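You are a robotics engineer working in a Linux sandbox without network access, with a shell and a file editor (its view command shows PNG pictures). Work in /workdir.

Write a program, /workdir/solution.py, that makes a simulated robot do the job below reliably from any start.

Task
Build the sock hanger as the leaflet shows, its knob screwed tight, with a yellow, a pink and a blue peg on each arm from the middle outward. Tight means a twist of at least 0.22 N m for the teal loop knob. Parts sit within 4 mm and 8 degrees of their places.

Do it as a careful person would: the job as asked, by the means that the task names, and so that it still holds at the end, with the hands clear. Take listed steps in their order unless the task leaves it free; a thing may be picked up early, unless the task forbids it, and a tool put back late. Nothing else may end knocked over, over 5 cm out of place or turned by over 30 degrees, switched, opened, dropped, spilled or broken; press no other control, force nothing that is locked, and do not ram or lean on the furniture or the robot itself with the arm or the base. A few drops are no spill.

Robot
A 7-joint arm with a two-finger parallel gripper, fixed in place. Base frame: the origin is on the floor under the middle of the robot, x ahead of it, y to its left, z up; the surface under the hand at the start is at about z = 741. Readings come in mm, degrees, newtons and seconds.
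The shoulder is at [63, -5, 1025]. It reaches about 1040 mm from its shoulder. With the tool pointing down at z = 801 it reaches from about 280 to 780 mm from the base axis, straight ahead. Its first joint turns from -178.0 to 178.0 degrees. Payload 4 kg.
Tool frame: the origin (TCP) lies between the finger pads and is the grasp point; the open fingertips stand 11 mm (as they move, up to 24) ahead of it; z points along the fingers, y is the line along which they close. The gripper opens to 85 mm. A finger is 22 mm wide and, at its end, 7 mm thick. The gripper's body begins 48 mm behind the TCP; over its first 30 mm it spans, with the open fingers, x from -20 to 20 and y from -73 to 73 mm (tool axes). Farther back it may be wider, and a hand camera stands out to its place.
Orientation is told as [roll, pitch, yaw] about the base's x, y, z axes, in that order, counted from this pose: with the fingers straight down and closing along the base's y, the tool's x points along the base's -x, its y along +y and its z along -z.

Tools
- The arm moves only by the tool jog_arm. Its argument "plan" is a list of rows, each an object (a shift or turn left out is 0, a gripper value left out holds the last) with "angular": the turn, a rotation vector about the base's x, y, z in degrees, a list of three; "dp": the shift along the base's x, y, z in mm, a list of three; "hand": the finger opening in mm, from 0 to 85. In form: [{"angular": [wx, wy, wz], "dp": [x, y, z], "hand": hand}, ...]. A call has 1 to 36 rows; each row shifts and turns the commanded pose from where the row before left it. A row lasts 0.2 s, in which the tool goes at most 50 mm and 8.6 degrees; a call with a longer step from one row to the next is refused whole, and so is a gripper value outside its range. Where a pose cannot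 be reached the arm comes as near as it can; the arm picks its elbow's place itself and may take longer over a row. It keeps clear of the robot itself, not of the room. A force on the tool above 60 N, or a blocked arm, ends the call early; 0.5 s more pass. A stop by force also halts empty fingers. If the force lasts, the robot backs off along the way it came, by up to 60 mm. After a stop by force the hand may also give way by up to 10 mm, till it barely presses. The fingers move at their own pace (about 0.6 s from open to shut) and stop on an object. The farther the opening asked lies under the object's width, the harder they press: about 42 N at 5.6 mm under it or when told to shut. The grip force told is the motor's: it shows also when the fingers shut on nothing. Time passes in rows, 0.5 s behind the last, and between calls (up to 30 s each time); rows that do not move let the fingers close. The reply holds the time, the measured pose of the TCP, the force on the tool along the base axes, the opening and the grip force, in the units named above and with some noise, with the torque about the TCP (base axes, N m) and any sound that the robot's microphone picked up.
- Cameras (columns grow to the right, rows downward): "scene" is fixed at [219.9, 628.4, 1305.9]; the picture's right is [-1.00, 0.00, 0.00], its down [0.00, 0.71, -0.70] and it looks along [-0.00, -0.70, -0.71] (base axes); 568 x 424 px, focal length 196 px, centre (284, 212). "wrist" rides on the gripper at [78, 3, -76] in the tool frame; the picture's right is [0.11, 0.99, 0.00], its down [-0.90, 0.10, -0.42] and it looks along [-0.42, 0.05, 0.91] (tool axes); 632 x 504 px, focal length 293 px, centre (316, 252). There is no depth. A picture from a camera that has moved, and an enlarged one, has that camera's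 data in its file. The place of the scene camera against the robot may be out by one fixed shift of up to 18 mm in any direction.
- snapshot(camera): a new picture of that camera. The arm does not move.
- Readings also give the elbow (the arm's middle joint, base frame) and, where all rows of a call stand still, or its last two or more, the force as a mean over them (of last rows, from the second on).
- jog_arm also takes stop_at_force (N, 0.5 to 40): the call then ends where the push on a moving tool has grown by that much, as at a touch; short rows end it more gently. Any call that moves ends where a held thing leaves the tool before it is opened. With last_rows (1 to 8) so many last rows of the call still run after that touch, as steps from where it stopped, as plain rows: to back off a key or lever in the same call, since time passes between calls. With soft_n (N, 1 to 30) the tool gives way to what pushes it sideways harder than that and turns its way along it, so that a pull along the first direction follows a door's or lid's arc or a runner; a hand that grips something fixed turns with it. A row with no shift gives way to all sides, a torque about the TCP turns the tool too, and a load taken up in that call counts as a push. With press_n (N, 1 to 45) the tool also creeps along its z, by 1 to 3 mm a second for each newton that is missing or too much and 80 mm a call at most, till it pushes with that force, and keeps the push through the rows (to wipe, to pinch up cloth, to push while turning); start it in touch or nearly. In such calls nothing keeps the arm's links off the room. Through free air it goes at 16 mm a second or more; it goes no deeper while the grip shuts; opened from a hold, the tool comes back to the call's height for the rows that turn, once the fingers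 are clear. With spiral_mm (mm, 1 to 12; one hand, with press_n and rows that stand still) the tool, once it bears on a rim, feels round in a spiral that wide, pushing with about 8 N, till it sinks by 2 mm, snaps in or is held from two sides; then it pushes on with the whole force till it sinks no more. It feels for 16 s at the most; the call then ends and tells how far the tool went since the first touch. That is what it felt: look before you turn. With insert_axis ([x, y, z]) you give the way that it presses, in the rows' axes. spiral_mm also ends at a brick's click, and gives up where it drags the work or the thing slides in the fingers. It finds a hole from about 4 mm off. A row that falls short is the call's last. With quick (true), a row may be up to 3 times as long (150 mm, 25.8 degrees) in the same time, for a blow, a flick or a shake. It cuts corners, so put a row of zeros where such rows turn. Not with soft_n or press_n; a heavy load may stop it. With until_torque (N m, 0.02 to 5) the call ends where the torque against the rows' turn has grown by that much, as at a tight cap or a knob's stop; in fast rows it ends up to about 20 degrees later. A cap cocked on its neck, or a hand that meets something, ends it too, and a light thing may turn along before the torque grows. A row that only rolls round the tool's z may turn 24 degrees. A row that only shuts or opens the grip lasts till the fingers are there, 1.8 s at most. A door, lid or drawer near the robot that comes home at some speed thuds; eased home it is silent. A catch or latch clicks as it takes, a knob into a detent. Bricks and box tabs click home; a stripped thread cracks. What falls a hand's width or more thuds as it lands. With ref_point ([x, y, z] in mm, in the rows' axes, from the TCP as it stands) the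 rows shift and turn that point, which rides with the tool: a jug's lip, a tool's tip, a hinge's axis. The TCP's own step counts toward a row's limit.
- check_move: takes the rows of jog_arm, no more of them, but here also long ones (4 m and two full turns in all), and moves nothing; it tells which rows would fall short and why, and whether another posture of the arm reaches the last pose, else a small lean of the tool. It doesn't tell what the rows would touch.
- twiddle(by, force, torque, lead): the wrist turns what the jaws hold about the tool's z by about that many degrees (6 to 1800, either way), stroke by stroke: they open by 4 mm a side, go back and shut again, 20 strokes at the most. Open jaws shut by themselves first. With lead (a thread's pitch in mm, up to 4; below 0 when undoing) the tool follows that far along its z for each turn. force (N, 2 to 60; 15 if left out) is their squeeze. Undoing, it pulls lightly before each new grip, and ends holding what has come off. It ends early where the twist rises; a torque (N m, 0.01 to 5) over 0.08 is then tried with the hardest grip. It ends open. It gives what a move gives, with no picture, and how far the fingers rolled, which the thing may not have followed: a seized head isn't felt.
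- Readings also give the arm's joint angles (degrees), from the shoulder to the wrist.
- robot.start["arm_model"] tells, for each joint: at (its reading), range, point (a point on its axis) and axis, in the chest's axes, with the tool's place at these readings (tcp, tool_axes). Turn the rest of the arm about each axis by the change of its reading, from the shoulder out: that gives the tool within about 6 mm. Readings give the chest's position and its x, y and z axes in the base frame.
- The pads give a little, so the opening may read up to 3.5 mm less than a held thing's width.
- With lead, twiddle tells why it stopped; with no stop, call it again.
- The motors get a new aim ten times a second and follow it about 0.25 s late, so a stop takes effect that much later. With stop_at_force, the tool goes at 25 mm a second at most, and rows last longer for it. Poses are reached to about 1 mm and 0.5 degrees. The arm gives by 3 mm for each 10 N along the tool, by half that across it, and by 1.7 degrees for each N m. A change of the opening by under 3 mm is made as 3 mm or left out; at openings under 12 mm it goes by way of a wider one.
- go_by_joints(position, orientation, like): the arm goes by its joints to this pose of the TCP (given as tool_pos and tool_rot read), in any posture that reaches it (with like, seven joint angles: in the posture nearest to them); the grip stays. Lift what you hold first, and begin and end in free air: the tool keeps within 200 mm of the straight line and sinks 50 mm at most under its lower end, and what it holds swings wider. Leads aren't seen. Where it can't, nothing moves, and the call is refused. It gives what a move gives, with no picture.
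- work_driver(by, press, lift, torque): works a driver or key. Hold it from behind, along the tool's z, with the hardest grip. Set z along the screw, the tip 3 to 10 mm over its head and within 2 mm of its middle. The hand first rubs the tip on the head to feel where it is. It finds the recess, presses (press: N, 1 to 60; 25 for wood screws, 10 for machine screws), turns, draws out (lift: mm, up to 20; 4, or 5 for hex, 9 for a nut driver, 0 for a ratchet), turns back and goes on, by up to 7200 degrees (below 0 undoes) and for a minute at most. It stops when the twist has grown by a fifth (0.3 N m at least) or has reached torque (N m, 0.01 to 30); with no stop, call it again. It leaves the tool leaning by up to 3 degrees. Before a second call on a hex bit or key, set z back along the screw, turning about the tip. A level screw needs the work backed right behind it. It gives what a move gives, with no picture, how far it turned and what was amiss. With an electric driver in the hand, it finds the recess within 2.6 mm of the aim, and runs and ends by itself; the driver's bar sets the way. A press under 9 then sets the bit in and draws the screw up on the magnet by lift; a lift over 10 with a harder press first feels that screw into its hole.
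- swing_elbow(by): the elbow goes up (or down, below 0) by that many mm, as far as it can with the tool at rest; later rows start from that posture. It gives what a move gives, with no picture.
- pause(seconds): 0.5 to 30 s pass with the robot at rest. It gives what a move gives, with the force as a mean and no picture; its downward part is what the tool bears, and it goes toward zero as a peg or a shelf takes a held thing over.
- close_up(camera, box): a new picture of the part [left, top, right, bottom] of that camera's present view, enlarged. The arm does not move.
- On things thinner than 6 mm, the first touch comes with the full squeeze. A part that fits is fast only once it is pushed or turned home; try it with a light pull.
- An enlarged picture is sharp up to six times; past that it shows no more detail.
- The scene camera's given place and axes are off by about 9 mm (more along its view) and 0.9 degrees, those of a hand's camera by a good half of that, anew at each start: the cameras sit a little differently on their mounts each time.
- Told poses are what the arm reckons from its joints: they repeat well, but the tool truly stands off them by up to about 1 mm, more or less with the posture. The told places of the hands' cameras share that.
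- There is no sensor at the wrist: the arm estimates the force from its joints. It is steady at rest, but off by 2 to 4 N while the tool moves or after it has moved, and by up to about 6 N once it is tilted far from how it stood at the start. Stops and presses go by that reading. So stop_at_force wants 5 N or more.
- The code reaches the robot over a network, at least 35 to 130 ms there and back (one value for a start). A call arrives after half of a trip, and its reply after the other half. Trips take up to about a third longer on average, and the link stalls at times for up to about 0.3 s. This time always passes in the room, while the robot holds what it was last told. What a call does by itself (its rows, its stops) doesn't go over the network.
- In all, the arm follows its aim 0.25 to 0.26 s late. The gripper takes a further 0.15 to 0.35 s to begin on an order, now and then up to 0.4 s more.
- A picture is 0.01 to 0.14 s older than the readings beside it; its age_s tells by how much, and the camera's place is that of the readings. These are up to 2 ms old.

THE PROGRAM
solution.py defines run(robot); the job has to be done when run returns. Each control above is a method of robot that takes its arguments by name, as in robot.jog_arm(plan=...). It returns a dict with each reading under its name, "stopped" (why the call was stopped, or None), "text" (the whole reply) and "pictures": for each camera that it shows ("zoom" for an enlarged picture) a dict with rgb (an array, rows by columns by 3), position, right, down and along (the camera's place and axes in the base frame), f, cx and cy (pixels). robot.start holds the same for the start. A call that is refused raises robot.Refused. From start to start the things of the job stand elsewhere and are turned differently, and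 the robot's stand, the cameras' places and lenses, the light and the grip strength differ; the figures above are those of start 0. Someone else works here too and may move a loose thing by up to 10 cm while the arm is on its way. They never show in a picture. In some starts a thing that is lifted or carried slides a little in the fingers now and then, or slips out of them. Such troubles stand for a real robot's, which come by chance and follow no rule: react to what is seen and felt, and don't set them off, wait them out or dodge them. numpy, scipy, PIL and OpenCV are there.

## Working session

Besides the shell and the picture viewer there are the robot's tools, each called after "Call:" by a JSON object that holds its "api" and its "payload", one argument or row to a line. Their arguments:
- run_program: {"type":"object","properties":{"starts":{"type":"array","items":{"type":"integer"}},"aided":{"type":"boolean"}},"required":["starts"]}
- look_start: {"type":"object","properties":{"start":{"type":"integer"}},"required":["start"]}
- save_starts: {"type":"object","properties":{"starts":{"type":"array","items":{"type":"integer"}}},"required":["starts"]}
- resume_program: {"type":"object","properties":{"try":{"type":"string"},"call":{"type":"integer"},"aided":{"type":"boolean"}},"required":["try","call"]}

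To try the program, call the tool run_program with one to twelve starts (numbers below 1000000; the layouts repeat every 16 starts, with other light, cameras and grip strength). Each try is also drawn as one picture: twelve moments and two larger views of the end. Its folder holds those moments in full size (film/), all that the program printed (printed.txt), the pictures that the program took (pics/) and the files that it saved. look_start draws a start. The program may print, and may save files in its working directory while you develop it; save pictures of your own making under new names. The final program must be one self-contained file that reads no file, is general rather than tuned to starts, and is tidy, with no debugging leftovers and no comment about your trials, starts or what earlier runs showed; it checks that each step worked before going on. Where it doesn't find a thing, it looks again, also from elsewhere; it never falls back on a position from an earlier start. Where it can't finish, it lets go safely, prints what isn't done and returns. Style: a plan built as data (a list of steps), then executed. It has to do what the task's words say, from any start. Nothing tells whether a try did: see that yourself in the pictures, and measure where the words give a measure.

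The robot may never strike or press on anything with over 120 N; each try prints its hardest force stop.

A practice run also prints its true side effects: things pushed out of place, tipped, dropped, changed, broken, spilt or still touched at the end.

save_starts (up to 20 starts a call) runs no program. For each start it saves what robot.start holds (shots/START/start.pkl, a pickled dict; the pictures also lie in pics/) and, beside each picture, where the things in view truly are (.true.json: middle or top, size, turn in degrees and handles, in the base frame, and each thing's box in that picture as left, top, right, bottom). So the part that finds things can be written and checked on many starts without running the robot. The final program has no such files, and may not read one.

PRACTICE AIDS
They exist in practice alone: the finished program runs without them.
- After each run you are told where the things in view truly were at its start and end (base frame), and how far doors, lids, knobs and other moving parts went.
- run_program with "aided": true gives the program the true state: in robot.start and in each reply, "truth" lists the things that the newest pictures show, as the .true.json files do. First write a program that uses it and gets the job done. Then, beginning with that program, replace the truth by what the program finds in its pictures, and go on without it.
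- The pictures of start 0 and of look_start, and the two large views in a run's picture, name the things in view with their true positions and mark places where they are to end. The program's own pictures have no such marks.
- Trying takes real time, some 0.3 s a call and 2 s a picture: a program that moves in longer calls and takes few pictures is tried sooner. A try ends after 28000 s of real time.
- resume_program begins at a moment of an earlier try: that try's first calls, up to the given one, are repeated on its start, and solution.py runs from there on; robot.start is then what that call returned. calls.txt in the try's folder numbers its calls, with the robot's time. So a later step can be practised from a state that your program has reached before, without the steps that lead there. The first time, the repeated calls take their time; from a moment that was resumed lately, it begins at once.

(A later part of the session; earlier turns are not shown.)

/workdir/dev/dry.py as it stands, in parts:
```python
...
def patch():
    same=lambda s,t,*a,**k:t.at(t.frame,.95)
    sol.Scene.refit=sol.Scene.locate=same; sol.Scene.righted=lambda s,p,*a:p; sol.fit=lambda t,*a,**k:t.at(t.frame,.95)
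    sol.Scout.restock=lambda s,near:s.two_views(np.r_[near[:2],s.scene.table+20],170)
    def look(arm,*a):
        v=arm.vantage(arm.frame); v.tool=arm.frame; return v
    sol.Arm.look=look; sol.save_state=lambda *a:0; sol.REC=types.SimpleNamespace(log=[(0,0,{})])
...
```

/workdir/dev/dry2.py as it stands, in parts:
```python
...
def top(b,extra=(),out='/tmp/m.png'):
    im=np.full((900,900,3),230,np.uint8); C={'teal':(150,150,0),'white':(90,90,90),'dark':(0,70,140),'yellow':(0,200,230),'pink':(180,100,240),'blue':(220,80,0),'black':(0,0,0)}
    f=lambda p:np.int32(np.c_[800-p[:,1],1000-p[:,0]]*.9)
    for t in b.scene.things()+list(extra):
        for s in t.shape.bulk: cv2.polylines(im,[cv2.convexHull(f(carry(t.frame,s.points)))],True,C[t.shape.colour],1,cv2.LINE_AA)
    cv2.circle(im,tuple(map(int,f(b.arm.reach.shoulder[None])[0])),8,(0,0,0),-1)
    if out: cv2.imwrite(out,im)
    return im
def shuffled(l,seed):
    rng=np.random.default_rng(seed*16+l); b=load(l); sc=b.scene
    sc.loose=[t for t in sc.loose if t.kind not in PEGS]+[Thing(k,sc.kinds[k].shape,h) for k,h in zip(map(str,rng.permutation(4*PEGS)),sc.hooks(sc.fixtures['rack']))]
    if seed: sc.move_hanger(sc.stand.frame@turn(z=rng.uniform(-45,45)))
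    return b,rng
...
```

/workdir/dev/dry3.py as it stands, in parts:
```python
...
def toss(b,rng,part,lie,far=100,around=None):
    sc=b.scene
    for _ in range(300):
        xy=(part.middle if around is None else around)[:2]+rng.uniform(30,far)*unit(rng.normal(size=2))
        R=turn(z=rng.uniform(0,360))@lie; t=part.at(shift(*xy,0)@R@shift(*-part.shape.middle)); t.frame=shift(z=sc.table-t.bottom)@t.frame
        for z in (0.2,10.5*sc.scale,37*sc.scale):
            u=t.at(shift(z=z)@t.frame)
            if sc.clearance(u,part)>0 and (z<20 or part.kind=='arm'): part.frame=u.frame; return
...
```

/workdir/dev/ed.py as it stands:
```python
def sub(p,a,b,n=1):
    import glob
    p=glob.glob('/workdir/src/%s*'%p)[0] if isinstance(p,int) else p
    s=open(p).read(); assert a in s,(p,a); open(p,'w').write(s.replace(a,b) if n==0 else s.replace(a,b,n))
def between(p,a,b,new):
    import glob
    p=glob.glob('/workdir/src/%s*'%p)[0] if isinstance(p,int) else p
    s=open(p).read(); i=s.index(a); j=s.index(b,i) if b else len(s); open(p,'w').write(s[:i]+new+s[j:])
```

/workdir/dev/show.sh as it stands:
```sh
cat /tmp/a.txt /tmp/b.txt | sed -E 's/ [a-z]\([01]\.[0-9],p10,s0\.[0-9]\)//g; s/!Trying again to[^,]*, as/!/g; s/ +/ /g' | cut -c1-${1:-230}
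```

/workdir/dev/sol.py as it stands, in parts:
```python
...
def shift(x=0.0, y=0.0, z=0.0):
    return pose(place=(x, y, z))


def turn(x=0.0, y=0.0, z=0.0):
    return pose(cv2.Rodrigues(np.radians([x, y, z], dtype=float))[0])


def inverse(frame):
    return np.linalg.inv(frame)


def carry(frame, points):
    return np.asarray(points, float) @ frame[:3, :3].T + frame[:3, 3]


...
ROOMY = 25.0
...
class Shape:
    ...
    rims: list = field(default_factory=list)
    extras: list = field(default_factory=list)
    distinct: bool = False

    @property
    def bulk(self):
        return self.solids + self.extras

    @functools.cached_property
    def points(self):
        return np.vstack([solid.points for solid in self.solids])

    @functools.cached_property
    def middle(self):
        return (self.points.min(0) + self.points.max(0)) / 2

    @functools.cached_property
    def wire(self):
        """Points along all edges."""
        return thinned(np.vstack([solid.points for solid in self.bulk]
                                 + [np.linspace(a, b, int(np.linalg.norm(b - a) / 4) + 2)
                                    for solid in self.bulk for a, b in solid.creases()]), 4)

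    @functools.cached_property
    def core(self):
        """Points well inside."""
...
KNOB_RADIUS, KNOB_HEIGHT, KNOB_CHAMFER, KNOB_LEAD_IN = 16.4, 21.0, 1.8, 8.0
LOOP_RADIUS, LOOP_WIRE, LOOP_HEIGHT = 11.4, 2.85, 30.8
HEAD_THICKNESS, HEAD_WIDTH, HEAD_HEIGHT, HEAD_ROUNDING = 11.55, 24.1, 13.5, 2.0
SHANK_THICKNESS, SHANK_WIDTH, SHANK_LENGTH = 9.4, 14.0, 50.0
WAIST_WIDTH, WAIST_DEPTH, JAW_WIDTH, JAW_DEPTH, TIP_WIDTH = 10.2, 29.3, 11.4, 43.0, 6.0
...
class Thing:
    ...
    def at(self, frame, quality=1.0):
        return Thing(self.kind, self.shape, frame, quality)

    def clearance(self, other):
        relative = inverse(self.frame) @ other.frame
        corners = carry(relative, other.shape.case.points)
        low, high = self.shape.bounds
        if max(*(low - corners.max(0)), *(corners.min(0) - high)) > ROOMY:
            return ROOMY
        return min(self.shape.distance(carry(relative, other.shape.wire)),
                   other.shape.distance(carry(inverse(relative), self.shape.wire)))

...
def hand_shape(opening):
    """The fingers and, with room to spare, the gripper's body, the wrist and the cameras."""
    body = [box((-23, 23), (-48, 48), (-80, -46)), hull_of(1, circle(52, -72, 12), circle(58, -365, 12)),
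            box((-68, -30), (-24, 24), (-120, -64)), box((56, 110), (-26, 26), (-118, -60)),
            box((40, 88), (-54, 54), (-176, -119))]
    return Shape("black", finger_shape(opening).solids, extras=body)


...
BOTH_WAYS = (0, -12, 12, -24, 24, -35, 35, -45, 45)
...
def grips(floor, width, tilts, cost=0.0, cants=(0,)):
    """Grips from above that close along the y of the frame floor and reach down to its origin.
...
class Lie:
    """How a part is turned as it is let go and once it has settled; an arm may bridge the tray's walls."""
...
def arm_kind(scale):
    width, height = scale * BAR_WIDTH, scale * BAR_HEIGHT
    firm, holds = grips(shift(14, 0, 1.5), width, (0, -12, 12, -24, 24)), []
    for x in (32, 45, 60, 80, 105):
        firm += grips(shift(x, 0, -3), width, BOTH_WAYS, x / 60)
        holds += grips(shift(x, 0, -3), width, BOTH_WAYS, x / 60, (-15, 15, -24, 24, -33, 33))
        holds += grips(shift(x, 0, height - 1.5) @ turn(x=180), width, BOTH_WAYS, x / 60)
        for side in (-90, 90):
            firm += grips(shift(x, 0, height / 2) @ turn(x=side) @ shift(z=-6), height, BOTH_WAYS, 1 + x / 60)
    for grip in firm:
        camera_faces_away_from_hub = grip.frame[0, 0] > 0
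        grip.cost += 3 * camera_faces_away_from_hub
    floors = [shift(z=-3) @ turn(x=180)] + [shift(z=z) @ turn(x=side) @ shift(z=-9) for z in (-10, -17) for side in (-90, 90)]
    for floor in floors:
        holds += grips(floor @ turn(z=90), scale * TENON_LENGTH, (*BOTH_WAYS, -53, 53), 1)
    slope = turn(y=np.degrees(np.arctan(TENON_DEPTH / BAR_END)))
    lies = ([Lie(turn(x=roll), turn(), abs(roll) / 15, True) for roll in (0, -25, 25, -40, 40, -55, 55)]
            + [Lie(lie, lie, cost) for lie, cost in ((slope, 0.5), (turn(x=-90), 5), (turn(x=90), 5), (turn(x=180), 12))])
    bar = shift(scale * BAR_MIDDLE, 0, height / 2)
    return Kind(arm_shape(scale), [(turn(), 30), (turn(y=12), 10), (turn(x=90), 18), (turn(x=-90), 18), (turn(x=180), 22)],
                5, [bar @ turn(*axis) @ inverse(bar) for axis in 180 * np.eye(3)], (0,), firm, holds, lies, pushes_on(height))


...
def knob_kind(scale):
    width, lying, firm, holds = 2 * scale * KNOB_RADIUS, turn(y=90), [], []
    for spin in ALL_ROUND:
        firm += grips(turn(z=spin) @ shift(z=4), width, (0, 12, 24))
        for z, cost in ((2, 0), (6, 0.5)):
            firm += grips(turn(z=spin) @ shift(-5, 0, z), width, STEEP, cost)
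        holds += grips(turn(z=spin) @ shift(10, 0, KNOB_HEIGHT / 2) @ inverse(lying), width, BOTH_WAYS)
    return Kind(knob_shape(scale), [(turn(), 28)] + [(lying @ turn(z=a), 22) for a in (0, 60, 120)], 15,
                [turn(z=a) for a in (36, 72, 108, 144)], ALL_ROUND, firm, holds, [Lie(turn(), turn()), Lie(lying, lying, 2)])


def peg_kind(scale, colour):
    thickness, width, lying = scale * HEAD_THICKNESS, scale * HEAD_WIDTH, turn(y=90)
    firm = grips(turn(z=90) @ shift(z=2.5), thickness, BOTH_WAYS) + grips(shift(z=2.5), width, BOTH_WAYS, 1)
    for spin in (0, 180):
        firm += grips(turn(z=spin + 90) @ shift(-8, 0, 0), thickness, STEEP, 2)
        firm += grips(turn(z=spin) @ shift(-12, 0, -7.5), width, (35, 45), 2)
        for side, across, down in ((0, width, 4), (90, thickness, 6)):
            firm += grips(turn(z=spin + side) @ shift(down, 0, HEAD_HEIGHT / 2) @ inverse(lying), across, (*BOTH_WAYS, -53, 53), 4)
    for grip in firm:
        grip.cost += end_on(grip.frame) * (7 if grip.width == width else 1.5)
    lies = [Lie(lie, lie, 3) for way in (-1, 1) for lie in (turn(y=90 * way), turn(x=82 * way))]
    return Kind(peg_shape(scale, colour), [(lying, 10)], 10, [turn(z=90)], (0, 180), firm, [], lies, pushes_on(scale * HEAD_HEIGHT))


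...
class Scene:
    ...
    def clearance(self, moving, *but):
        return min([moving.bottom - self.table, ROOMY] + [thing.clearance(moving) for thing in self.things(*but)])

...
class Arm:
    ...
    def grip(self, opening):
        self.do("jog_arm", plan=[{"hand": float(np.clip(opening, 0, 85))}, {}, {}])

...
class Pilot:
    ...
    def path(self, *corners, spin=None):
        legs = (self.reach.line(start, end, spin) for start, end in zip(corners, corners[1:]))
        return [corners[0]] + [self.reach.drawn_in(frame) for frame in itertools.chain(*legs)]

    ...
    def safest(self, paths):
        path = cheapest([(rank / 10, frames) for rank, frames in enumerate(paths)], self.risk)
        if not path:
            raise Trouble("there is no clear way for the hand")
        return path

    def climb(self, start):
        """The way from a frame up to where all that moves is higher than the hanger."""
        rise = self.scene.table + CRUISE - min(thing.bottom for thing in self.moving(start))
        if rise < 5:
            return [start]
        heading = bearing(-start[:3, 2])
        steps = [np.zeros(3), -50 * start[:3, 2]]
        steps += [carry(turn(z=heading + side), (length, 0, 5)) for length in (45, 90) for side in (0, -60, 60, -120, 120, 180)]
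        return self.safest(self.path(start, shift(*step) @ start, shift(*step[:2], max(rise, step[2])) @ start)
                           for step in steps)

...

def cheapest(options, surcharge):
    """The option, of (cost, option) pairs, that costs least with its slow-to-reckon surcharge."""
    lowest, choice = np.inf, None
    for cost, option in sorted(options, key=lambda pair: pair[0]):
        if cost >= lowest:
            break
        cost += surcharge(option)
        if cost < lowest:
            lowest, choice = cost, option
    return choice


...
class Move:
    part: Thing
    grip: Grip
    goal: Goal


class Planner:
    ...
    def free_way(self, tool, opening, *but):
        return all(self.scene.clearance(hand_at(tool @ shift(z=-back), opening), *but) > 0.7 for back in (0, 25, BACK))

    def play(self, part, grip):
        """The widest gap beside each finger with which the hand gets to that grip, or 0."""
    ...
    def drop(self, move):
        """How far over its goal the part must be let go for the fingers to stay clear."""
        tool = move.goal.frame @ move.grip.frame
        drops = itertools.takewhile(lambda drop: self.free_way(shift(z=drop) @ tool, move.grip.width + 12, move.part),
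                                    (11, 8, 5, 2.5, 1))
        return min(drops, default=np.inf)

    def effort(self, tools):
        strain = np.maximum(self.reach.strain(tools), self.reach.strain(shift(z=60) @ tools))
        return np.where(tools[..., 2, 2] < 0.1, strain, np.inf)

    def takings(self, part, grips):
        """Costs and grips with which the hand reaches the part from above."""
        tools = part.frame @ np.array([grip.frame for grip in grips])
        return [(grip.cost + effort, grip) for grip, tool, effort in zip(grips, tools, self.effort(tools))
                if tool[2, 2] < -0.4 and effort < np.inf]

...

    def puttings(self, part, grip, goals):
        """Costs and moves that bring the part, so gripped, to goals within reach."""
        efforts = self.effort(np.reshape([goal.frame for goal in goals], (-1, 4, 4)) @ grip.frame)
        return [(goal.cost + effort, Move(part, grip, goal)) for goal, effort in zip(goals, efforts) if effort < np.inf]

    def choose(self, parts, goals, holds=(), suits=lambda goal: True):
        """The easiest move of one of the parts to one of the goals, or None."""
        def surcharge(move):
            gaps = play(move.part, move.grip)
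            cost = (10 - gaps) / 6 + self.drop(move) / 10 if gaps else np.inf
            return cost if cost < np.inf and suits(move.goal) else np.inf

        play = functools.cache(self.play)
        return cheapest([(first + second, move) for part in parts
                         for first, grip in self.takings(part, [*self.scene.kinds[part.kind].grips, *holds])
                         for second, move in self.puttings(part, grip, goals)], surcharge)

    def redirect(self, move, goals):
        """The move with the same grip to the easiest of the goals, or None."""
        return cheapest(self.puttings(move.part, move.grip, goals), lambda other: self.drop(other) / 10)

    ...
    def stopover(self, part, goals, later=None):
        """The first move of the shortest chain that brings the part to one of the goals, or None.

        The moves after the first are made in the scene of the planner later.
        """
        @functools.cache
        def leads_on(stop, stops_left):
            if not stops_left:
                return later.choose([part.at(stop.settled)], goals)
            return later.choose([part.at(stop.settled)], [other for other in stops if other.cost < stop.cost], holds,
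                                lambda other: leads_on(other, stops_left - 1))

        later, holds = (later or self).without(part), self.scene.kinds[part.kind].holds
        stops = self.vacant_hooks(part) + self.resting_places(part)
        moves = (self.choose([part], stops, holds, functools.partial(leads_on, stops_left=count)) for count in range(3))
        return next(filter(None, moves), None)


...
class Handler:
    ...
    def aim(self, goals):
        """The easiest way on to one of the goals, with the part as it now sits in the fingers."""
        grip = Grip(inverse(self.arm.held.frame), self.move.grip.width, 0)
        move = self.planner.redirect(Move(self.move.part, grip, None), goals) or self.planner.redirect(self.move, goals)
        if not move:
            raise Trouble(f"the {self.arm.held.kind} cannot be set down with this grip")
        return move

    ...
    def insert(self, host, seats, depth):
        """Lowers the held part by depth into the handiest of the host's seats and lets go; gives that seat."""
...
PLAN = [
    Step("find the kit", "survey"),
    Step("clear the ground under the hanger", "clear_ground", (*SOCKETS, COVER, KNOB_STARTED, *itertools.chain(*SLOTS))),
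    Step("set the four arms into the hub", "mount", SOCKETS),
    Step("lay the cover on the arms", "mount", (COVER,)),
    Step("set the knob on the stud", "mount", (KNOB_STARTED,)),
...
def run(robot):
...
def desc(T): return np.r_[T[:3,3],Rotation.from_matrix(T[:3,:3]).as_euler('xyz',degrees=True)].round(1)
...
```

View /tmp/m.png

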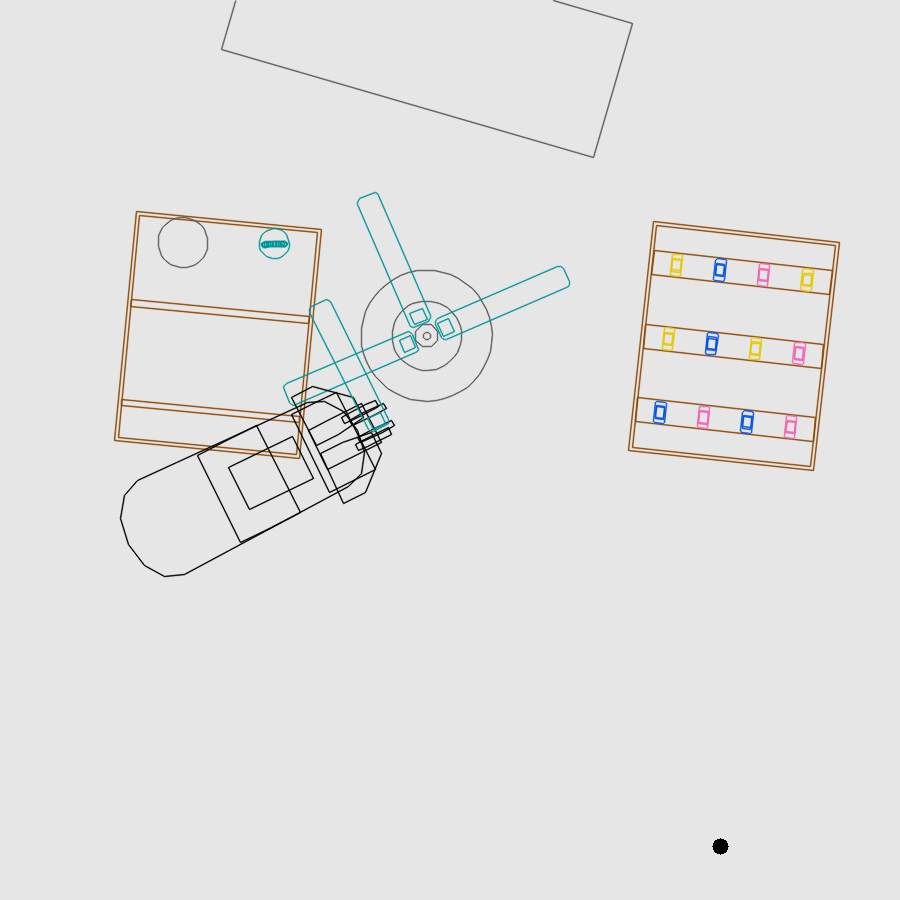

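```bash
cd /workdir && python3 - <<'E'
import sys; sys.path.insert(0,'dev')
from ed import *
sub(50,'''for length in (45, 90) for side in (0, -60, 60, -120, 120, 180)]''','''for length in (45, 90, 145)
                  for side in sorted(range(-135, 181, 45), key=abs)]''')
sub(50,'rank / 10, frames','rank / 14, frames')
between(65,'            gaps = play(move.part, move.grip)','        play = functools','''            gaps = play(move.part, move.grip)
            return (10 - gaps) / 6 + self.drop(move) / 10 if gaps and suits(move.goal) else np.inf

''')
between(15,'    firm, holds = grips(shift(14','    for grip in firm:','''    firm, holds = grips(shift(14, 0, 1.5), width, (0, -12, 12, -24, 24)), []
    faces = [(shift(z=-3), width, 0)] + [(shift(z=height / 2) @ turn(x=side) @ shift(z=-6), height, 1) for side in (-90, 90)]
    underside = (shift(z=height - 1.5) @ turn(x=180), width, 0)
    for x, (floor, across, cost) in itertools.product((32, 45, 60, 80, 105), faces):
        firm += grips(shift(x) @ floor, across, BOTH_WAYS, cost + x / 60)
    for x, (floor, across, cost) in itertools.product((35, 65, 105), [*faces, underside]):
        holds += grips(shift(x) @ floor, across, (0, -20, 20, -40, 40), cost + x / 60, (0, -15, 15, -24, 24, -33, 33))
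''')
E
cat > dev/t37.py <<'E'
from dry3 import *
import cProfile,pstats
patch(); b,rng=shuffled(7,1); sc=b.scene
ps=[t for t in sc.loose if t.kind=='arm']; part=ps[rng.integers(len(ps))]; rng.uniform(0,180); rng.integers(1)
toss(b,rng,part,turn(x=180)); print(desc(part.frame))
cProfile.run('play(b,PLAN[1:3])','/tmp/prof'); pstats.Stats('/tmp/prof').sort_stats('cumtime').print_stats(22)
E
python3 dev/t37.py 2>&1 | cut -c1-260
```

```text
[340.05 653.56 750.32 180.     0.   -21.38]
 ok 281s short 0 a(0.0,p10,s0.0) a(0.0,p3.5,s0.0) a(0.0,p10,s0.0) a(0.6,p10,s0.2) DOWN[ 646  149  751  180    0 -172] a(1.6,p10,s0.0) DOWN[ 451  583  761  -90    0 -112] a(2.8,p10,s0.0)
Mon Jan  4 14:37:39 2027    /tmp/prof

         213000038 function calls (210956236 primitive calls) in 280.894 seconds

   Ordered by: cumulative time
   List reduced from 398 to 22 due to restriction <22>

   ncalls  tottime  percall  cumtime  percall filename:lineno(function)
        1    0.000    0.000  280.941  280.941 {built-in method builtins.exec}
        1    0.000    0.000  280.941  280.941 <string>:1(<module>)
        1    0.000    0.000  280.941  280.941 /workdir/dev/dry.py:37(play)
        2    0.000    0.000  280.807  140.403 /workdir/dev/sol.py:1941(perform)
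        1    0.000    0.000  280.526  280.526 /workdir/dev/sol.py:1987(mount)
        2    0.000    0.000  276.875  138.437 /workdir/dev/sol.py:2011(shift_for_grip)
   549/89    0.268    0.000  276.758    3.110 /workdir/dev/sol.py:1337(cheapest)
   473/13    0.367    0.001  274.460   21.112 /workdir/dev/sol.py:1590(choose)
  4332/67    0.004    0.000  274.221    4.093 {built-in method builtins.next}
338286/9533    0.319    0.000  274.054    0.029 /workdir/dev/sol.py:1592(surcharge)
        4    0.000    0.000  273.869   68.467 /workdir/dev/sol.py:2013(<genexpr>)
        2    0.000    0.000  273.869  136.934 /workdir/dev/sol.py:1652(stopover)
        5    0.000    0.000  273.046   54.609 /workdir/dev/sol.py:1666(<genexpr>)
  460/236    0.009    0.000  269.050    1.140 /workdir/dev/sol.py:1657(leads_on)
   121563    0.963    0.000  254.708    0.002 /workdir/dev/sol.py:900(clearance)
  2652400   13.119    0.000  252.773    0.000 /workdir/dev/sol.py:334(clearance)
    65533    0.121    0.000  199.751    0.003 /workdir/dev/sol.py:1551(free_way)
    65619    0.049    0.000  199.623    0.003 {built-in method builtins.all}
   146804    0.280    0.000  199.581    0.001 /workdir/dev/sol.py:1552(<genexpr>)
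2749896/1040381    0.748    0.000  180.442    0.000 {built-in method builtins.min}
    57279    0.175    0.000  178.653    0.003 /workdir/dev/sol.py:1564(drop)
    60061    0.153    0.000  178.414    0.003 /workdir/dev/sol.py:1567(<lambda>)
```

```bash
cd /workdir && python3 - <<'E'
import sys; sys.path.insert(0,'dev')
from ed import *
between(65,'    def effort(self, tools):','    def takings','''    def effort(self, tools):
        """The strain on the arm at each of a stack of frames; infinite where the wrist would meet the table."""
        strain = np.maximum(self.reach.strain(tools), self.reach.strain(shift(z=60) @ tools))
        body = np.vstack([solid.points for solid in hand_shape(0).extras])
        lowest = tools[:, 2, 3] + (tools[:, 2, :3] @ body.T).min(1)
        return np.where((tools[:, 2, 2] < 0.1) & (lowest > self.scene.table), strain, np.inf)

''')
sub(10,'''    def clearance(self, other):
        relative''','''    def clearance(self, other):
        cases = self.shape.case, other.shape.case
        apart = carry(self.frame, cases[0].middle) - carry(other.frame, cases[1].middle)
        if apart @ apart > (cases[0].radius + cases[1].radius + ROOMY) ** 2:
            return ROOMY
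        relative''')
E
python3 dev/t37.py 2>&1 | cut -c1-260
```

```text
[340.05 653.56 750.32 180.     0.   -21.38]
 ok 29s short 0 a(0.0,p10,s0.0) a(0.0,p3.5,s0.0) a(0.0,p10,s0.0) a(0.6,p10,s0.2) DOWN[ 646  149  751  180    0 -172] a(1.6,p10,s0.0) DOWN[ 451  583  761  -90    0 -112] a(2.8,p10,s0.0)
Mon Jan  4 14:38:54 2027    /tmp/prof

         23663209 function calls (23557161 primitive calls) in 29.161 seconds

   Ordered by: cumulative time
   List reduced from 398 to 22 due to restriction <22>

   ncalls  tottime  percall  cumtime  percall filename:lineno(function)
        1    0.000    0.000   29.171   29.171 {built-in method builtins.exec}
        1    0.000    0.000   29.171   29.171 <string>:1(<module>)
        1    0.000    0.000   29.171   29.171 /workdir/dev/dry.py:37(play)
        2    0.000    0.000   29.021   14.511 /workdir/dev/sol.py:1948(perform)
        1    0.000    0.000   28.761   28.761 /workdir/dev/sol.py:1994(mount)
        2    0.000    0.000   25.686   12.843 /workdir/dev/sol.py:2018(shift_for_grip)
   263/89    0.032    0.000   25.206    0.283 /workdir/dev/sol.py:1341(cheapest)
   187/13    0.049    0.000   23.459    1.805 /workdir/dev/sol.py:1597(choose)
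   660/67    0.001    0.000   23.220    0.347 {built-in method builtins.next}
51406/3818    0.029    0.000   23.116    0.006 /workdir/dev/sol.py:1599(surcharge)
        4    0.000    0.000   22.905    5.726 /workdir/dev/sol.py:2020(<genexpr>)
        2    0.000    0.000   22.905   11.453 /workdir/dev/sol.py:1659(stopover)
        5    0.000    0.000   22.301    4.460 /workdir/dev/sol.py:1673(<genexpr>)
  174/125    0.004    0.000   21.504    0.172 /workdir/dev/sol.py:1664(leads_on)
    15860    0.121    0.000   18.877    0.001 /workdir/dev/sol.py:904(clearance)
   347284    1.361    0.000   18.827    0.000 /workdir/dev/sol.py:334(clearance)
     4181    0.030    0.000   14.216    0.003 /workdir/dev/sol.py:1558(play)
   146028    2.960    0.000   11.766    0.000 /workdir/dev/sol.py:179(distance)
5327/5291    0.005    0.000   10.944    0.002 {built-in method builtins.any}
     9811    0.015    0.000   10.395    0.001 /workdir/dev/sol.py:1562(<genexpr>)
     2228    0.003    0.000    6.979    0.003 {built-in method builtins.all}
     2142    0.004    0.000    6.961    0.003 /workdir/dev/sol.py:1555(free_way)
```

```bash
cd /workdir && (OMP_NUM_THREADS=1 timeout 570 sh -c 'python3 dev/dry3.py k 1 4; python3 dev/dry3.py c 1 2' > /tmp/a.txt 2>&1 & sleep 2; OMP_NUM_THREADS=1 timeout 565 sh -c 'python3 dev/dry3.py p 1 3; python3 dev/dry3.py u 1 2' > /tmp/b.txt 2>&1; wait); sh dev/show.sh | awk '{print $1, ($0~/ ok /)}' | sort | uniq -c; sh dev/show.sh | grep -v " ok .* short 0"
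```

```text
      2 k 1
     17 p 0
     15 p 1
      1 u 0
     15 u 1
p 0/1 [ 492. -194. 756. 111. 90. 0.] FAIL the part is out of the hand's reach 7s short 0 ! the part is out of the hand's reach. ! the part is out of the hand's reach. ! the part is out of the hand's reach. ! the part is out of the
p 2/1 [564. 10. 757. 94. 90. 0.] FAIL the part is out of the hand's reach 8s short 0 ! the part is out of the hand's reach. ! the part is out of the hand's reach. ! the part is out of the hand's reach. ! the part is out of the han
p 4/1 [ 650. -136. 766. -26. 90. 0.] FAIL the part is out of the hand's reach 6s short 0 ! the part is out of the hand's reach. ! the part is out of the hand's reach. ! the part is out of the hand's reach. ! the part is out of the
p 5/1 [ 620. -123. 766. -75. 90. 0.] FAIL the part is out of the hand's reach 8s short 0 ! the part is out of the hand's reach. ! the part is out of the hand's reach. ! the part is out of the hand's reach. ! the part is out of the
p 6/1 [ 336. -131. 736. 31. 90. 0.] FAIL the part is out of the hand's reach 7s short 0 ! the part is out of the hand's reach. ! the part is out of the hand's reach. ! the part is out of the hand's reach. ! the part is out of the 
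p 9/1 [749. 18. 748. 145. 90. 0.] FAIL the part is out of the hand's reach 8s short 0 ! the part is out of the hand's reach. ! the part is out of the hand's reach. ! the part is out of the hand's reach. ! the part is out of the ha
p 12/1 [726. -58. 762. 118. 90. 0.] FAIL the part is out of the hand's reach 7s short 0 ! the part is out of the hand's reach. ! the part is out of the hand's reach. ! the part is out of the hand's reach. ! the part is out of the 
p 15/1 [814. -90. 745. -76. 90. 0.] FAIL the part is out of the hand's reach 6s short 0 ! the part is out of the hand's reach. ! the part is out of the hand's reach. ! the part is out of the hand's reach. ! the part is out of the 
p 1/2 [658. -60. 763. 71. 90. 0.] FAIL the part is out of the hand's reach 9s short 0 ! the part is out of the hand's reach. ! the part is out of the hand's reach. ! the part is out of the hand's reach. ! the part is out of the ha
p 2/2 [559. -3. 757. 86. 90. 0.] FAIL the part is out of the hand's reach 8s short 0 ! the part is out of the hand's reach. ! the part is out of the hand's reach. ! the part is out of the hand's reach. ! the part is out of the han
p 3/2 [378. -97. 763. 108. 90. 0.] FAIL the part is out of the hand's reach 8s short 0 ! the part is out of the hand's reach. ! the part is out of the hand's reach. ! the part is out of the hand's reach. ! the part is out of the h
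p 4/2 [567. -38. 766. 123. 90. 0.] FAIL the part is out of the hand's reach 7s short 0 ! the part is out of the hand's reach. ! the part is out of the hand's reach. ! the part is out of the hand's reach. ! the part is out of the h
p 5/2 [ 461. -122. 766. 84. 90. 0.] FAIL the part is out of the hand's reach 8s short 0 ! the part is out of the hand's reach. ! the part is out of the hand's reach. ! the part is out of the hand's reach. ! the part is out of the 
p 6/2 [ 339. -129. 746. -146. 90. 0.] FAIL the part is out of the hand's reach 7s short 0 ! the part is out of the hand's reach. ! the part is out of the hand's reach. ! the part is out of the hand's reach. ! the part is out of th
p 7/2 [481. -93. 755. -83. 90. 0.] FAIL the part is out of the hand's reach 10s short 0 ! the part is out of the hand's reach. ! the part is out of the hand's reach. ! the part is out of the hand's reach. ! the part is out of the 
p 12/2 [808. -60. 752. 22. 90. 0.] FAIL the part is out of the hand's reach 6s short 0 ! the part is out of the hand's reach. ! the part is out of the hand's reach. ! the part is out of the hand's reach. ! the part is out of the h
p 14/2 [643. 24. 756. 82. 90. 0.] FAIL the part is out of the hand's reach 9s short 0 ! the part is out of the hand's reach. ! the part is out of the hand's reach. ! the part is out of the hand's reach. ! the part is out of the ha
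u 14/1 [431. 420. 752. 180. 0. 34.] FAIL there is no clear way for the hand 22s short 0 DOWN[622 150 752 180 0 56] ! there is no clear way for the hand. DOWN[622 150 752 180 0 56] ! there is no clear way for the hand. DOWN[622 150
```

```bash
cd /workdir && cut -c1-300 /tmp/a.txt; python3 -c "
import cv2,numpy as np
n='p0_1 p2_1 p4_1 p5_1 p6_1 p9_1 p12_1 p15_1 p1_2 p3_2 p4_2 p5_2 p7_2 p12_2 p14_2'.split()
ims=[cv2.imread('/tmp/f_%s.png'%k)[100:660,560:900] for k in n]+[cv2.imread('/tmp/f_u14_1.png')[200:760,200:540]]
cv2.imwrite('/tmp/m.png',cv2.resize(np.vstack([np.hstack(ims[:8]),np.hstack(ims[8:])]),None,fx=.7,fy=.7,interpolation=cv2.INTER_AREA))"
```

```text
k 0/1 [652. 400. 767.  90.  82.  74.] ok 14s short 0 a(0.1,p10,s0.0) a(0.0,p10,s0.0) a(1.3,p10,s0.0) a(0.1,p10,s0.0) c(0.3,p10,s0.0) k(0.0,p10,s0.0) DOWN[495 435 767  13  90   0] k(1.4,p10,s0.0)
k 1/1 [734. 392. 774.  90.  87. -51.] ok 4s short 0 a(0.0,p10,s0.0) a(0.0,p10,s0.0) a(0.0,p10,s0.0) a(0.3,p10,s0.0) c(0.3,p10,s0.0) k(1.0,p10,s0.2)
```

View /tmp/m.png

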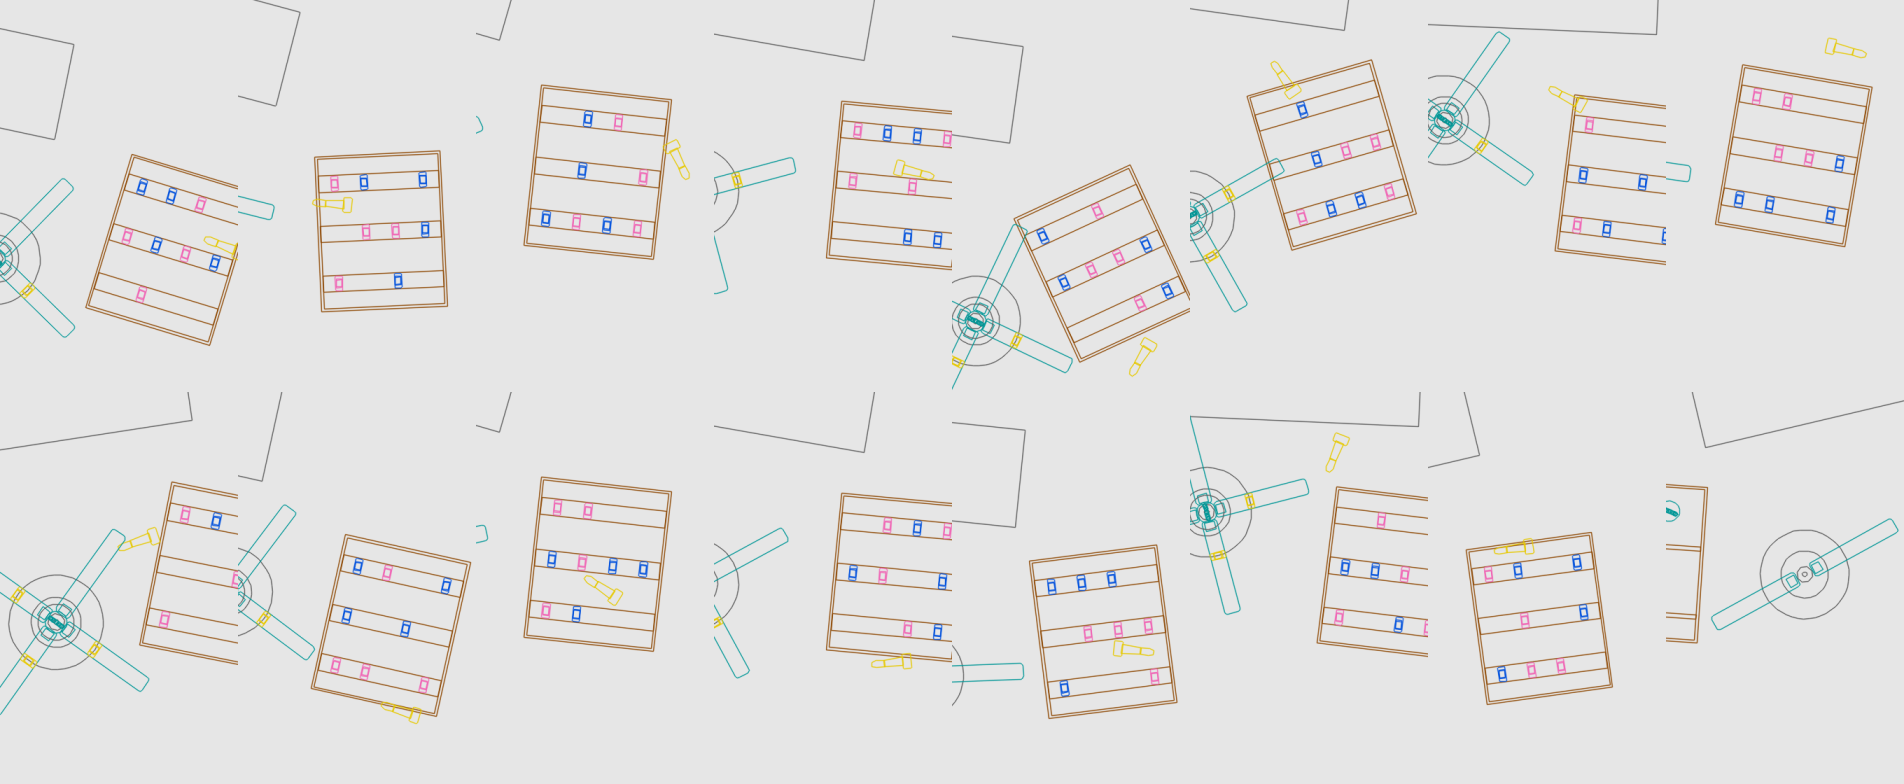

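```bash
cd /workdir && python3 - <<'E'
import sys; sys.path.insert(0,'dev')
from ed import *
sub(15,'''    lies = [Lie(lie, lie, 3) for way''','''    holds = []
    for floor in (turn(z=spin) @ shift(4) @ inverse(lying) for spin in (0, 180)):
        holds += grips(shift(z=-scale * WAIST_DEPTH) @ floor, scale * JAW_WIDTH, BOTH_WAYS, 5)
        holds += grips(shift(z=scale * (HEAD_HEIGHT - SHANK_LENGTH) / 2) @ floor @ turn(z=90),
                       scale * (HEAD_HEIGHT + SHANK_LENGTH), (*BOTH_WAYS, -6, 6), 6)
    lies = [Lie(lie, lie, 3) for way''')
sub(15,"(0, 180), firm, [], lies,","(0, 180), firm, holds, lies,")
E
cat > dev/t37.py <<'E'
from dry3 import *
import cProfile,pstats,signal
patch(); b,rng=shuffled(2,1); sc=b.scene
ps=[t for t in sc.loose if t.kind=='knob']; part=ps[rng.integers(len(ps))]; a=rng.uniform(0,180); rng.integers(1)
toss(b,rng,part,turn(y=90)@turn(z=a)); print(desc(part.frame)); top(b)
def h(*a): raise SystemExit
signal.signal(signal.SIGALRM,h); signal.alarm(60)
cProfile.run('play(b,PLAN[1:5])','/tmp/prof'); pstats.Stats('/tmp/prof').sort_stats('cumtime').print_stats(22)
E
python3 dev/t37.py 2>&1 | cut -c1-260 | tail -26
```

```text
   ncalls  tottime  percall  cumtime  percall filename:lineno(function)
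27624/2374    0.035    0.000   68.050    0.029 /workdir/dev/sol.py:1604(surcharge)
        4    0.000    0.000   66.027   16.507 /workdir/dev/sol.py:1953(perform)
        4    0.000    0.000   60.098   15.025 /workdir/dev/sol.py:1678(<genexpr>)
        1    0.000    0.000   60.000   60.000 <string>:1(<module>)
        1    0.000    0.000   60.000   60.000 /workdir/dev/dry.py:37(play)
        3    0.000    0.000   59.330   19.777 /workdir/dev/sol.py:1999(mount)
   190/81    0.027    0.000   56.306    0.695 /workdir/dev/sol.py:1346(cheapest)
        2    0.000    0.000   55.701   27.850 /workdir/dev/sol.py:2023(shift_for_grip)
   371/76    0.001    0.000   54.998    0.724 {built-in method builtins.next}
   126/17    0.025    0.000   54.884    3.228 /workdir/dev/sol.py:1602(choose)
        3    0.000    0.000   54.476   18.159 /workdir/dev/sol.py:2025(<genexpr>)
        2    0.000    0.000   54.476   27.238 /workdir/dev/sol.py:1664(stopover)
   109/84    0.001    0.000   53.662    0.639 /workdir/dev/sol.py:1669(leads_on)
    57692    0.455    0.000   53.556    0.001 /workdir/dev/sol.py:909(clearance)
  1268376    4.882    0.000   52.085    0.000 /workdir/dev/sol.py:334(clearance)
    17539    0.026    0.000   47.021    0.003 {built-in method builtins.all}
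    17390    0.024    0.000   47.020    0.003 /workdir/dev/sol.py:1560(free_way)
    68907    0.150    0.000   46.972    0.001 /workdir/dev/sol.py:1561(<genexpr>)
       48    0.000    0.000   46.356    0.966 /workdir/dev/sol.py:1674(<lambda>)
652955/134757    0.195    0.000   44.147    0.000 {built-in method builtins.min}
     3391    0.017    0.000   43.354    0.013 /workdir/dev/sol.py:1573(drop)
    16581    0.051    0.000   43.329    0.003 /workdir/dev/sol.py:1576(<lambda>)
```

View /tmp/m.png

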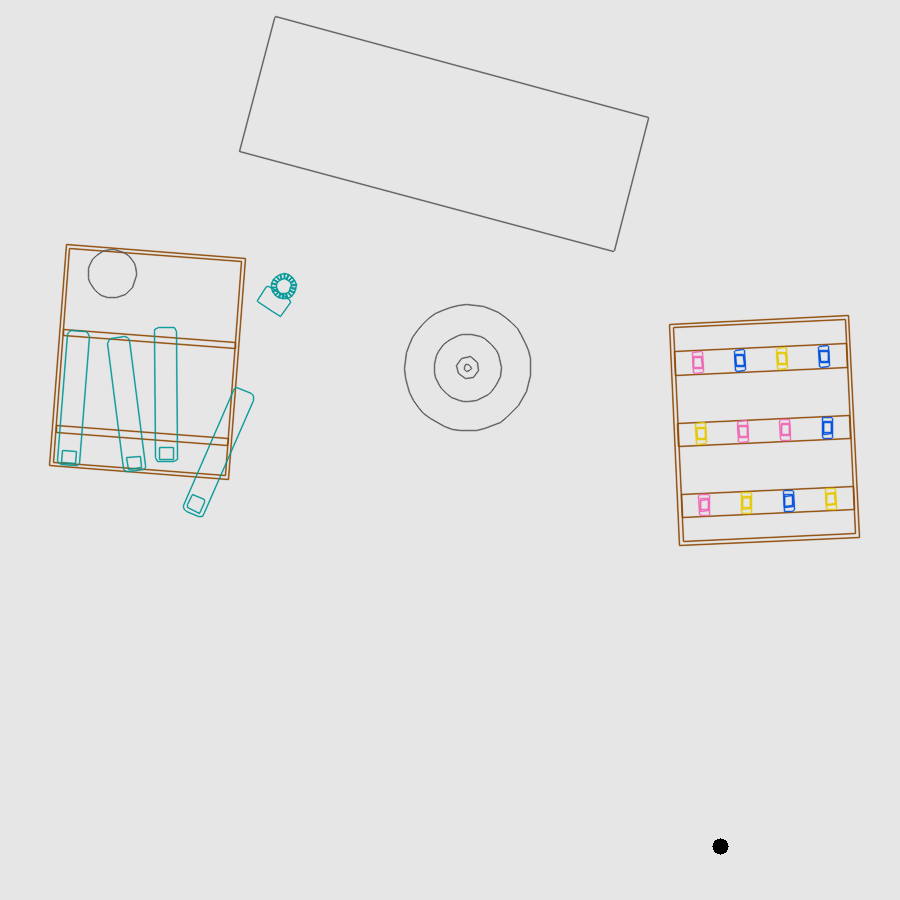

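```bash
cd /workdir && python3 - <<'E'
import sys; sys.path.insert(0,'dev')
from ed import *
between(50,'def cheapest(',None,'''def cheapest(options, *surcharges):
    """The option, of (cost, option) pairs, that costs about least with its slow-to-reckon surcharges."""
    to_beat, choice = np.inf, None
    for cost, option in sorted(options, key=lambda pair: pair[0]):
        for surcharge in surcharges:
            if cost < to_beat:
                cost += surcharge(option)
        if cost < to_beat:
            to_beat, choice = cost - 0.12, option
    return choice
''')
between(65,'        tool = move.goal.frame @ move.grip.frame\n        drops','    def effort','''        def free(drop):
            return self.free_way(shift(z=drop) @ move.goal.frame @ move.grip.frame, move.grip.width + 12, move.part)

        return next(filter(free, (1, 2.5, 5, 8, 11))) if free(11) else np.inf

''')
between(65,'    def puttings(','    def redirect','''    def puttings(self, part, grip, goals, cost=0.0):
        """Costs and moves that bring the part, so gripped, to goals within reach."""
        costs = cost + self.effort(np.reshape([goal.frame for goal in goals], (-1, 4, 4)) @ grip.frame)
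        moves = (Move(part, grip, goal, goal.cost + cost) for goal, cost in zip(goals, costs) if cost < np.inf)
        return [(move.cost, move) for move in moves]

    def choose(self, parts, goals, holds=(), onward=lambda goal: 0):
        """The easiest move of one of the parts to one of the goals, counting what comes after it, or None."""
        @functools.cache
        def squeeze(part, grip):
            play = self.play(part, grip)
            return (10 - play) / 6 if play else np.inf

        options = [option for part in parts for cost, grip in self.takings(part, [*self.scene.kinds[part.kind].grips, *holds])
                   for option in self.puttings(part, grip, goals, cost)]
        return cheapest(options, lambda move: squeeze(move.part, move.grip), lambda move: onward(move.goal),
                        lambda move: self.drop(move) / 10)

''')
sub(65,'''    goal: Goal
''','''    goal: Goal = None
    cost: float = 0.0
''')
between(65,'        @functools.cache\n        def leads_on','        later, holds =','''        @functools.cache
        def onward(stop, stops_left):
            if stops_left:
                better = [other for other in stops if other.cost < stop.cost]
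                move = later.choose([part.at(stop.settled)], better, holds, lambda other: onward(other, stops_left - 1))
            else:
                move = later.choose([part.at(stop.settled)], goals)
            return np.inf if move is None else 0 if stops_left else move.cost / 2

''')
sub(65,'functools.partial(leads_on,','functools.partial(onward,')
sub(70,'Move(self.move.part, grip, None)','Move(self.move.part, grip)')
sub(50,'rank / 14, frames','rank / 14, frames')
E
python3 dev/t37.py 2>&1 | cut -c1-260 | head -3;  (OMP_NUM_THREADS=1 timeout 500 sh -c 'python3 dev/dry3.py k 1 3; python3 dev/dry3.py c 1 2' > /tmp/a.txt 2>&1 & sleep 2; OMP_NUM_THREADS=1 timeout 495 sh -c 'python3 dev/dry3.py p 1 3; python3 dev/dry3.py a 2 3' > /tmp/b.txt 2>&1; wait); sh dev/show.sh | awk '{print $1, ($0~/ ok /)}' | sort | uniq -c; sh dev/show.sh 110| grep -v " ok .* short 0"
```

```text
[657.12 501.15 757.74  90.     4.44  56.66]
Mon Jan  4 14:51:15 2027    /tmp/prof

      2 a 0
     14 a 1
      1 c 0
     15 c 1
     12 k 0
     20 k 1
      5 p 0
     27 p 1
k 2/1 [657. 501. 758. 90. 4. 57.] FAIL the part is out of the hand's reach 103s short 0 a(1.3,p2.5,s0.1) a(3.7
k 4/1 [ 711. 530. 777. 90. -35. -161.] FAIL the part is out of the hand's reach 6s short 0 a(0.0,p7,s0.0) a(1.
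k 6/1 [453. 477. 757. 90. -61. 108.] FAIL the part is out of the hand's reach 9s short 0 a(2.0,p10,s0.0) ! the
k 8/1 [706. 568. 777. 90. -38. 19.] FAIL the part is out of the hand's reach 10s short 0 a(0.1,p2.5,s0.0) a(0.
k 12/1 [640. 302. 772. 90. 31. -46.] FAIL the part is out of the hand's reach 73s short 0 a(0.1,p7,s0.0) ! the
k 14/1 [ 635. 595. 766. 90. -16. -129.] FAIL the part is out of the hand's reach 10s short 0 a(3.0,p2.5,s0.0) 
k 15/1 [739. 463. 756. 90. 36. 166.] FAIL the part is out of the hand's reach 7s short 0 a(3.5,p10,s0.0) DOWN[
k 2/2 [775. 543. 758. 90. -4. 4.] FAIL the part is out of the hand's reach 8s short 0 a(1.3,p2.5,s0.1) a(3.7,p
k 4/2 [781. 520. 766. 90. 46. -33.] FAIL the part is out of the hand's reach 7s short 0 a(0.0,p7,s0.0) a(1.4,p
k 10/2 [725. 498. 757. 90. 67. -38.] FAIL the part is out of the hand's reach 9s short 0 a(0.1,p7,s0.0) a(2.8,
k 11/2 [ 741. 528. 757. 90. 14. -170.] FAIL the part is out of the hand's reach 6s short 0 a(3.4,p10,s0.0) DOW
k 14/2 [659. 638. 757. 90. 0. 8.] FAIL the part is out of the hand's reach 9s short 0 a(3.0,p2.5,s0.0) DOWN[ 6
c 2/1 [671. 704. 752. 0. 0. -33.] FAIL the part is out of the hand's reach 6s short 0 a(1.3,p2.5,s0.1) a(3.7,p
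p 4/1 [ 650. -136. 766. -26. 90. 0.] FAIL the part is out of the hand's reach 53s short 0 ! the part is out of
p 5/1 [ 620. -123. 766. -75. 90. 0.] FAIL the part is out of the hand's reach 9s short 0 ! the part is out of 
p 1/2 [658. -60. 763. 71. 90. 0.] FAIL the part is out of the hand's reach 8s short 0 ! the part is out of the
p 4/2 [567. -38. 766. 123. 90. 0.] FAIL the part is out of the hand's reach 8s short 0 ! the part is out of th
p 7/2 [481. -93. 755. -83. 90. 0.] FAIL the part is out of the hand's reach 10s short 0 ! the part is out of t
a 8/2 [637. 686. 773. 90. 0. 179.] FAIL there is no clear way for the hand 12s short 0 a(0.1,p2.5,s0.0) a(2.0,
a 15/2 [649. 697. 762. -90. 0. 156.] FAIL the part is out of the hand's reach 7s short 0 ! the part is out of 
```

```bash
cd /workdir && python3 - <<'E'
import sys; sys.path.insert(0,'dev')
from ed import *
sub(15,'''        holds += grips(turn(z=spin) @ shift(10, 0, KNOB_HEIGHT / 2) @ inverse(lying), width, BOTH_WAYS)
''','''        for past, cost in ((10, 0), (4, 1.5)):
            holds += grips(turn(z=spin) @ shift(past, 0, KNOB_HEIGHT / 2) @ inverse(lying), width, BOTH_WAYS, cost)
        holds += grips(turn(z=spin) @ shift(9, 0, length / 2) @ inverse(lying) @ turn(z=90), length, (0,), 2)
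''')
sub(15,'''    width, lying, firm, holds = 2 * scale * KNOB_RADIUS, turn(y=90), [], []
''','''    width, length = 2 * scale * KNOB_RADIUS, scale * (LOOP_HEIGHT + LOOP_RADIUS + LOOP_WIRE)
    lying, firm, holds = turn(y=90), [], []
''')
E
rm /tmp/f_*; (OMP_NUM_THREADS=1 timeout 500 sh -c 'python3 dev/dry3.py k 1 2 2 4 6 8 12 14 15; python3 dev/dry3.py c 1 2 2' > /tmp/a.txt 2>&1 & sleep 2; OMP_NUM_THREADS=1 timeout 495 sh -c 'python3 dev/dry3.py k 2 3 2 4 10 11 14; python3 dev/dry3.py a 2 3 8 15;  python3 dev/dry3.py u 1 2 14' > /tmp/b.txt 2>&1; wait); sh dev/show.sh 100;  python3 -c "
import cv2,numpy as np,glob
n=sorted(glob.glob('/tmp/f_*')); print(n)
ims=[cv2.imread(k)[100:660,0:560] for k in n]; ims+=[ims[0]*0]*(-len(ims)%4)
cv2.imwrite('/tmp/m.png',cv2.resize(np.vstack([np.hstack(ims[i:i+4]) for i in range(0,len(ims),4)]),None,fx=.7,fy=.7,interpolation=cv2.INTER_AREA))"
```

```text
k 2/1 [657. 501. 758. 90. 4. 57.] FAIL the part is out of the hand's reach 121s short 0 a(1.3,p2.5,s
k 4/1 [ 711. 530. 777. 90. -35. -161.] ok 5s short 0 a(0.0,p7,s0.0) a(1.4,p2.5,s0.0) k(1.5,p7,s0.3) 
k 6/1 [453. 477. 757. 90. -61. 108.] FAIL the part is out of the hand's reach 11s short 0 a(2.0,p10,
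k 8/1 [706. 568. 777. 90. -38. 19.] ok 10s short 0 a(0.1,p2.5,s0.0) a(0.1,p2.5,s0.0) a(2.8,p10,s0.0)
k 12/1 [640. 302. 772. 90. 31. -46.] ok 6s short 0 a(0.1,p7,s0.0) k(2.0,p10,s0.0) DOWN[636 491 773 9
k 14/1 [ 635. 595. 766. 90. -16. -129.] ok 8s short 0 a(3.0,p2.5,s0.0) DOWN[550 559 776 0 0 176] k(2
k 15/1 [739. 463. 756. 90. 36. 166.] ok 8s short 0 DOWN[ 527 370 756 90 45 -153] a(3.5,p10,s0.0) DOW
c 2/1 [671. 704. 752. 0. 0. -33.] FAIL the part is out of the hand's reach 6s short 0 a(1.3,p2.5,s0.
k 2/2 [775. 543. 758. 90. -4. 4.] ok 6s short 0 a(1.3,p2.5,s0.1) a(3.7,p10,s0.1) DOWN[498 599 777 0 
k 4/2 [781. 520. 766. 90. 46. -33.] ok 7s short 0 a(0.0,p7,s0.0) a(1.4,p2.5,s0.0) k(2.1,p10,s0.1) DO
k 10/2 [725. 498. 757. 90. 67. -38.] ok 8s short 0 a(0.1,p7,s0.0) a(2.8,p10,s0.1) DOWN[477 470 776 0
k 11/2 [ 741. 528. 757. 90. 14. -170.] ok 7s short 0 k(2.5,p2.5,s0.0) DOWN[600 248 757 90 15 41] a(3
k 14/2 [659. 638. 757. 90. 0. 8.] ok 7s short 0 a(3.0,p2.5,s0.0) DOWN[ 677 253 764 0 9 -154] k(2.0,p
a 8/2 [637. 686. 773. 90. 0. 179.] FAIL there is no clear way for the hand 12s short 0 a(0.1,p2.5,s0
a 15/2 [649. 697. 762. -90. 0. 156.] FAIL the part is out of the hand's reach 7s short 0 ! the part 
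u 14/1 [431. 420. 752. 180. 0. 34.] FAIL there is no clear way for the hand 8s short 0 DOWN[622 150 
['/tmp/f_a15_2.png', '/tmp/f_a8_2.png', '/tmp/f_c2_1.png', '/tmp/f_k2_1.png', '/tmp/f_k6_1.png', '/tmp/f_u14_1.png']
```

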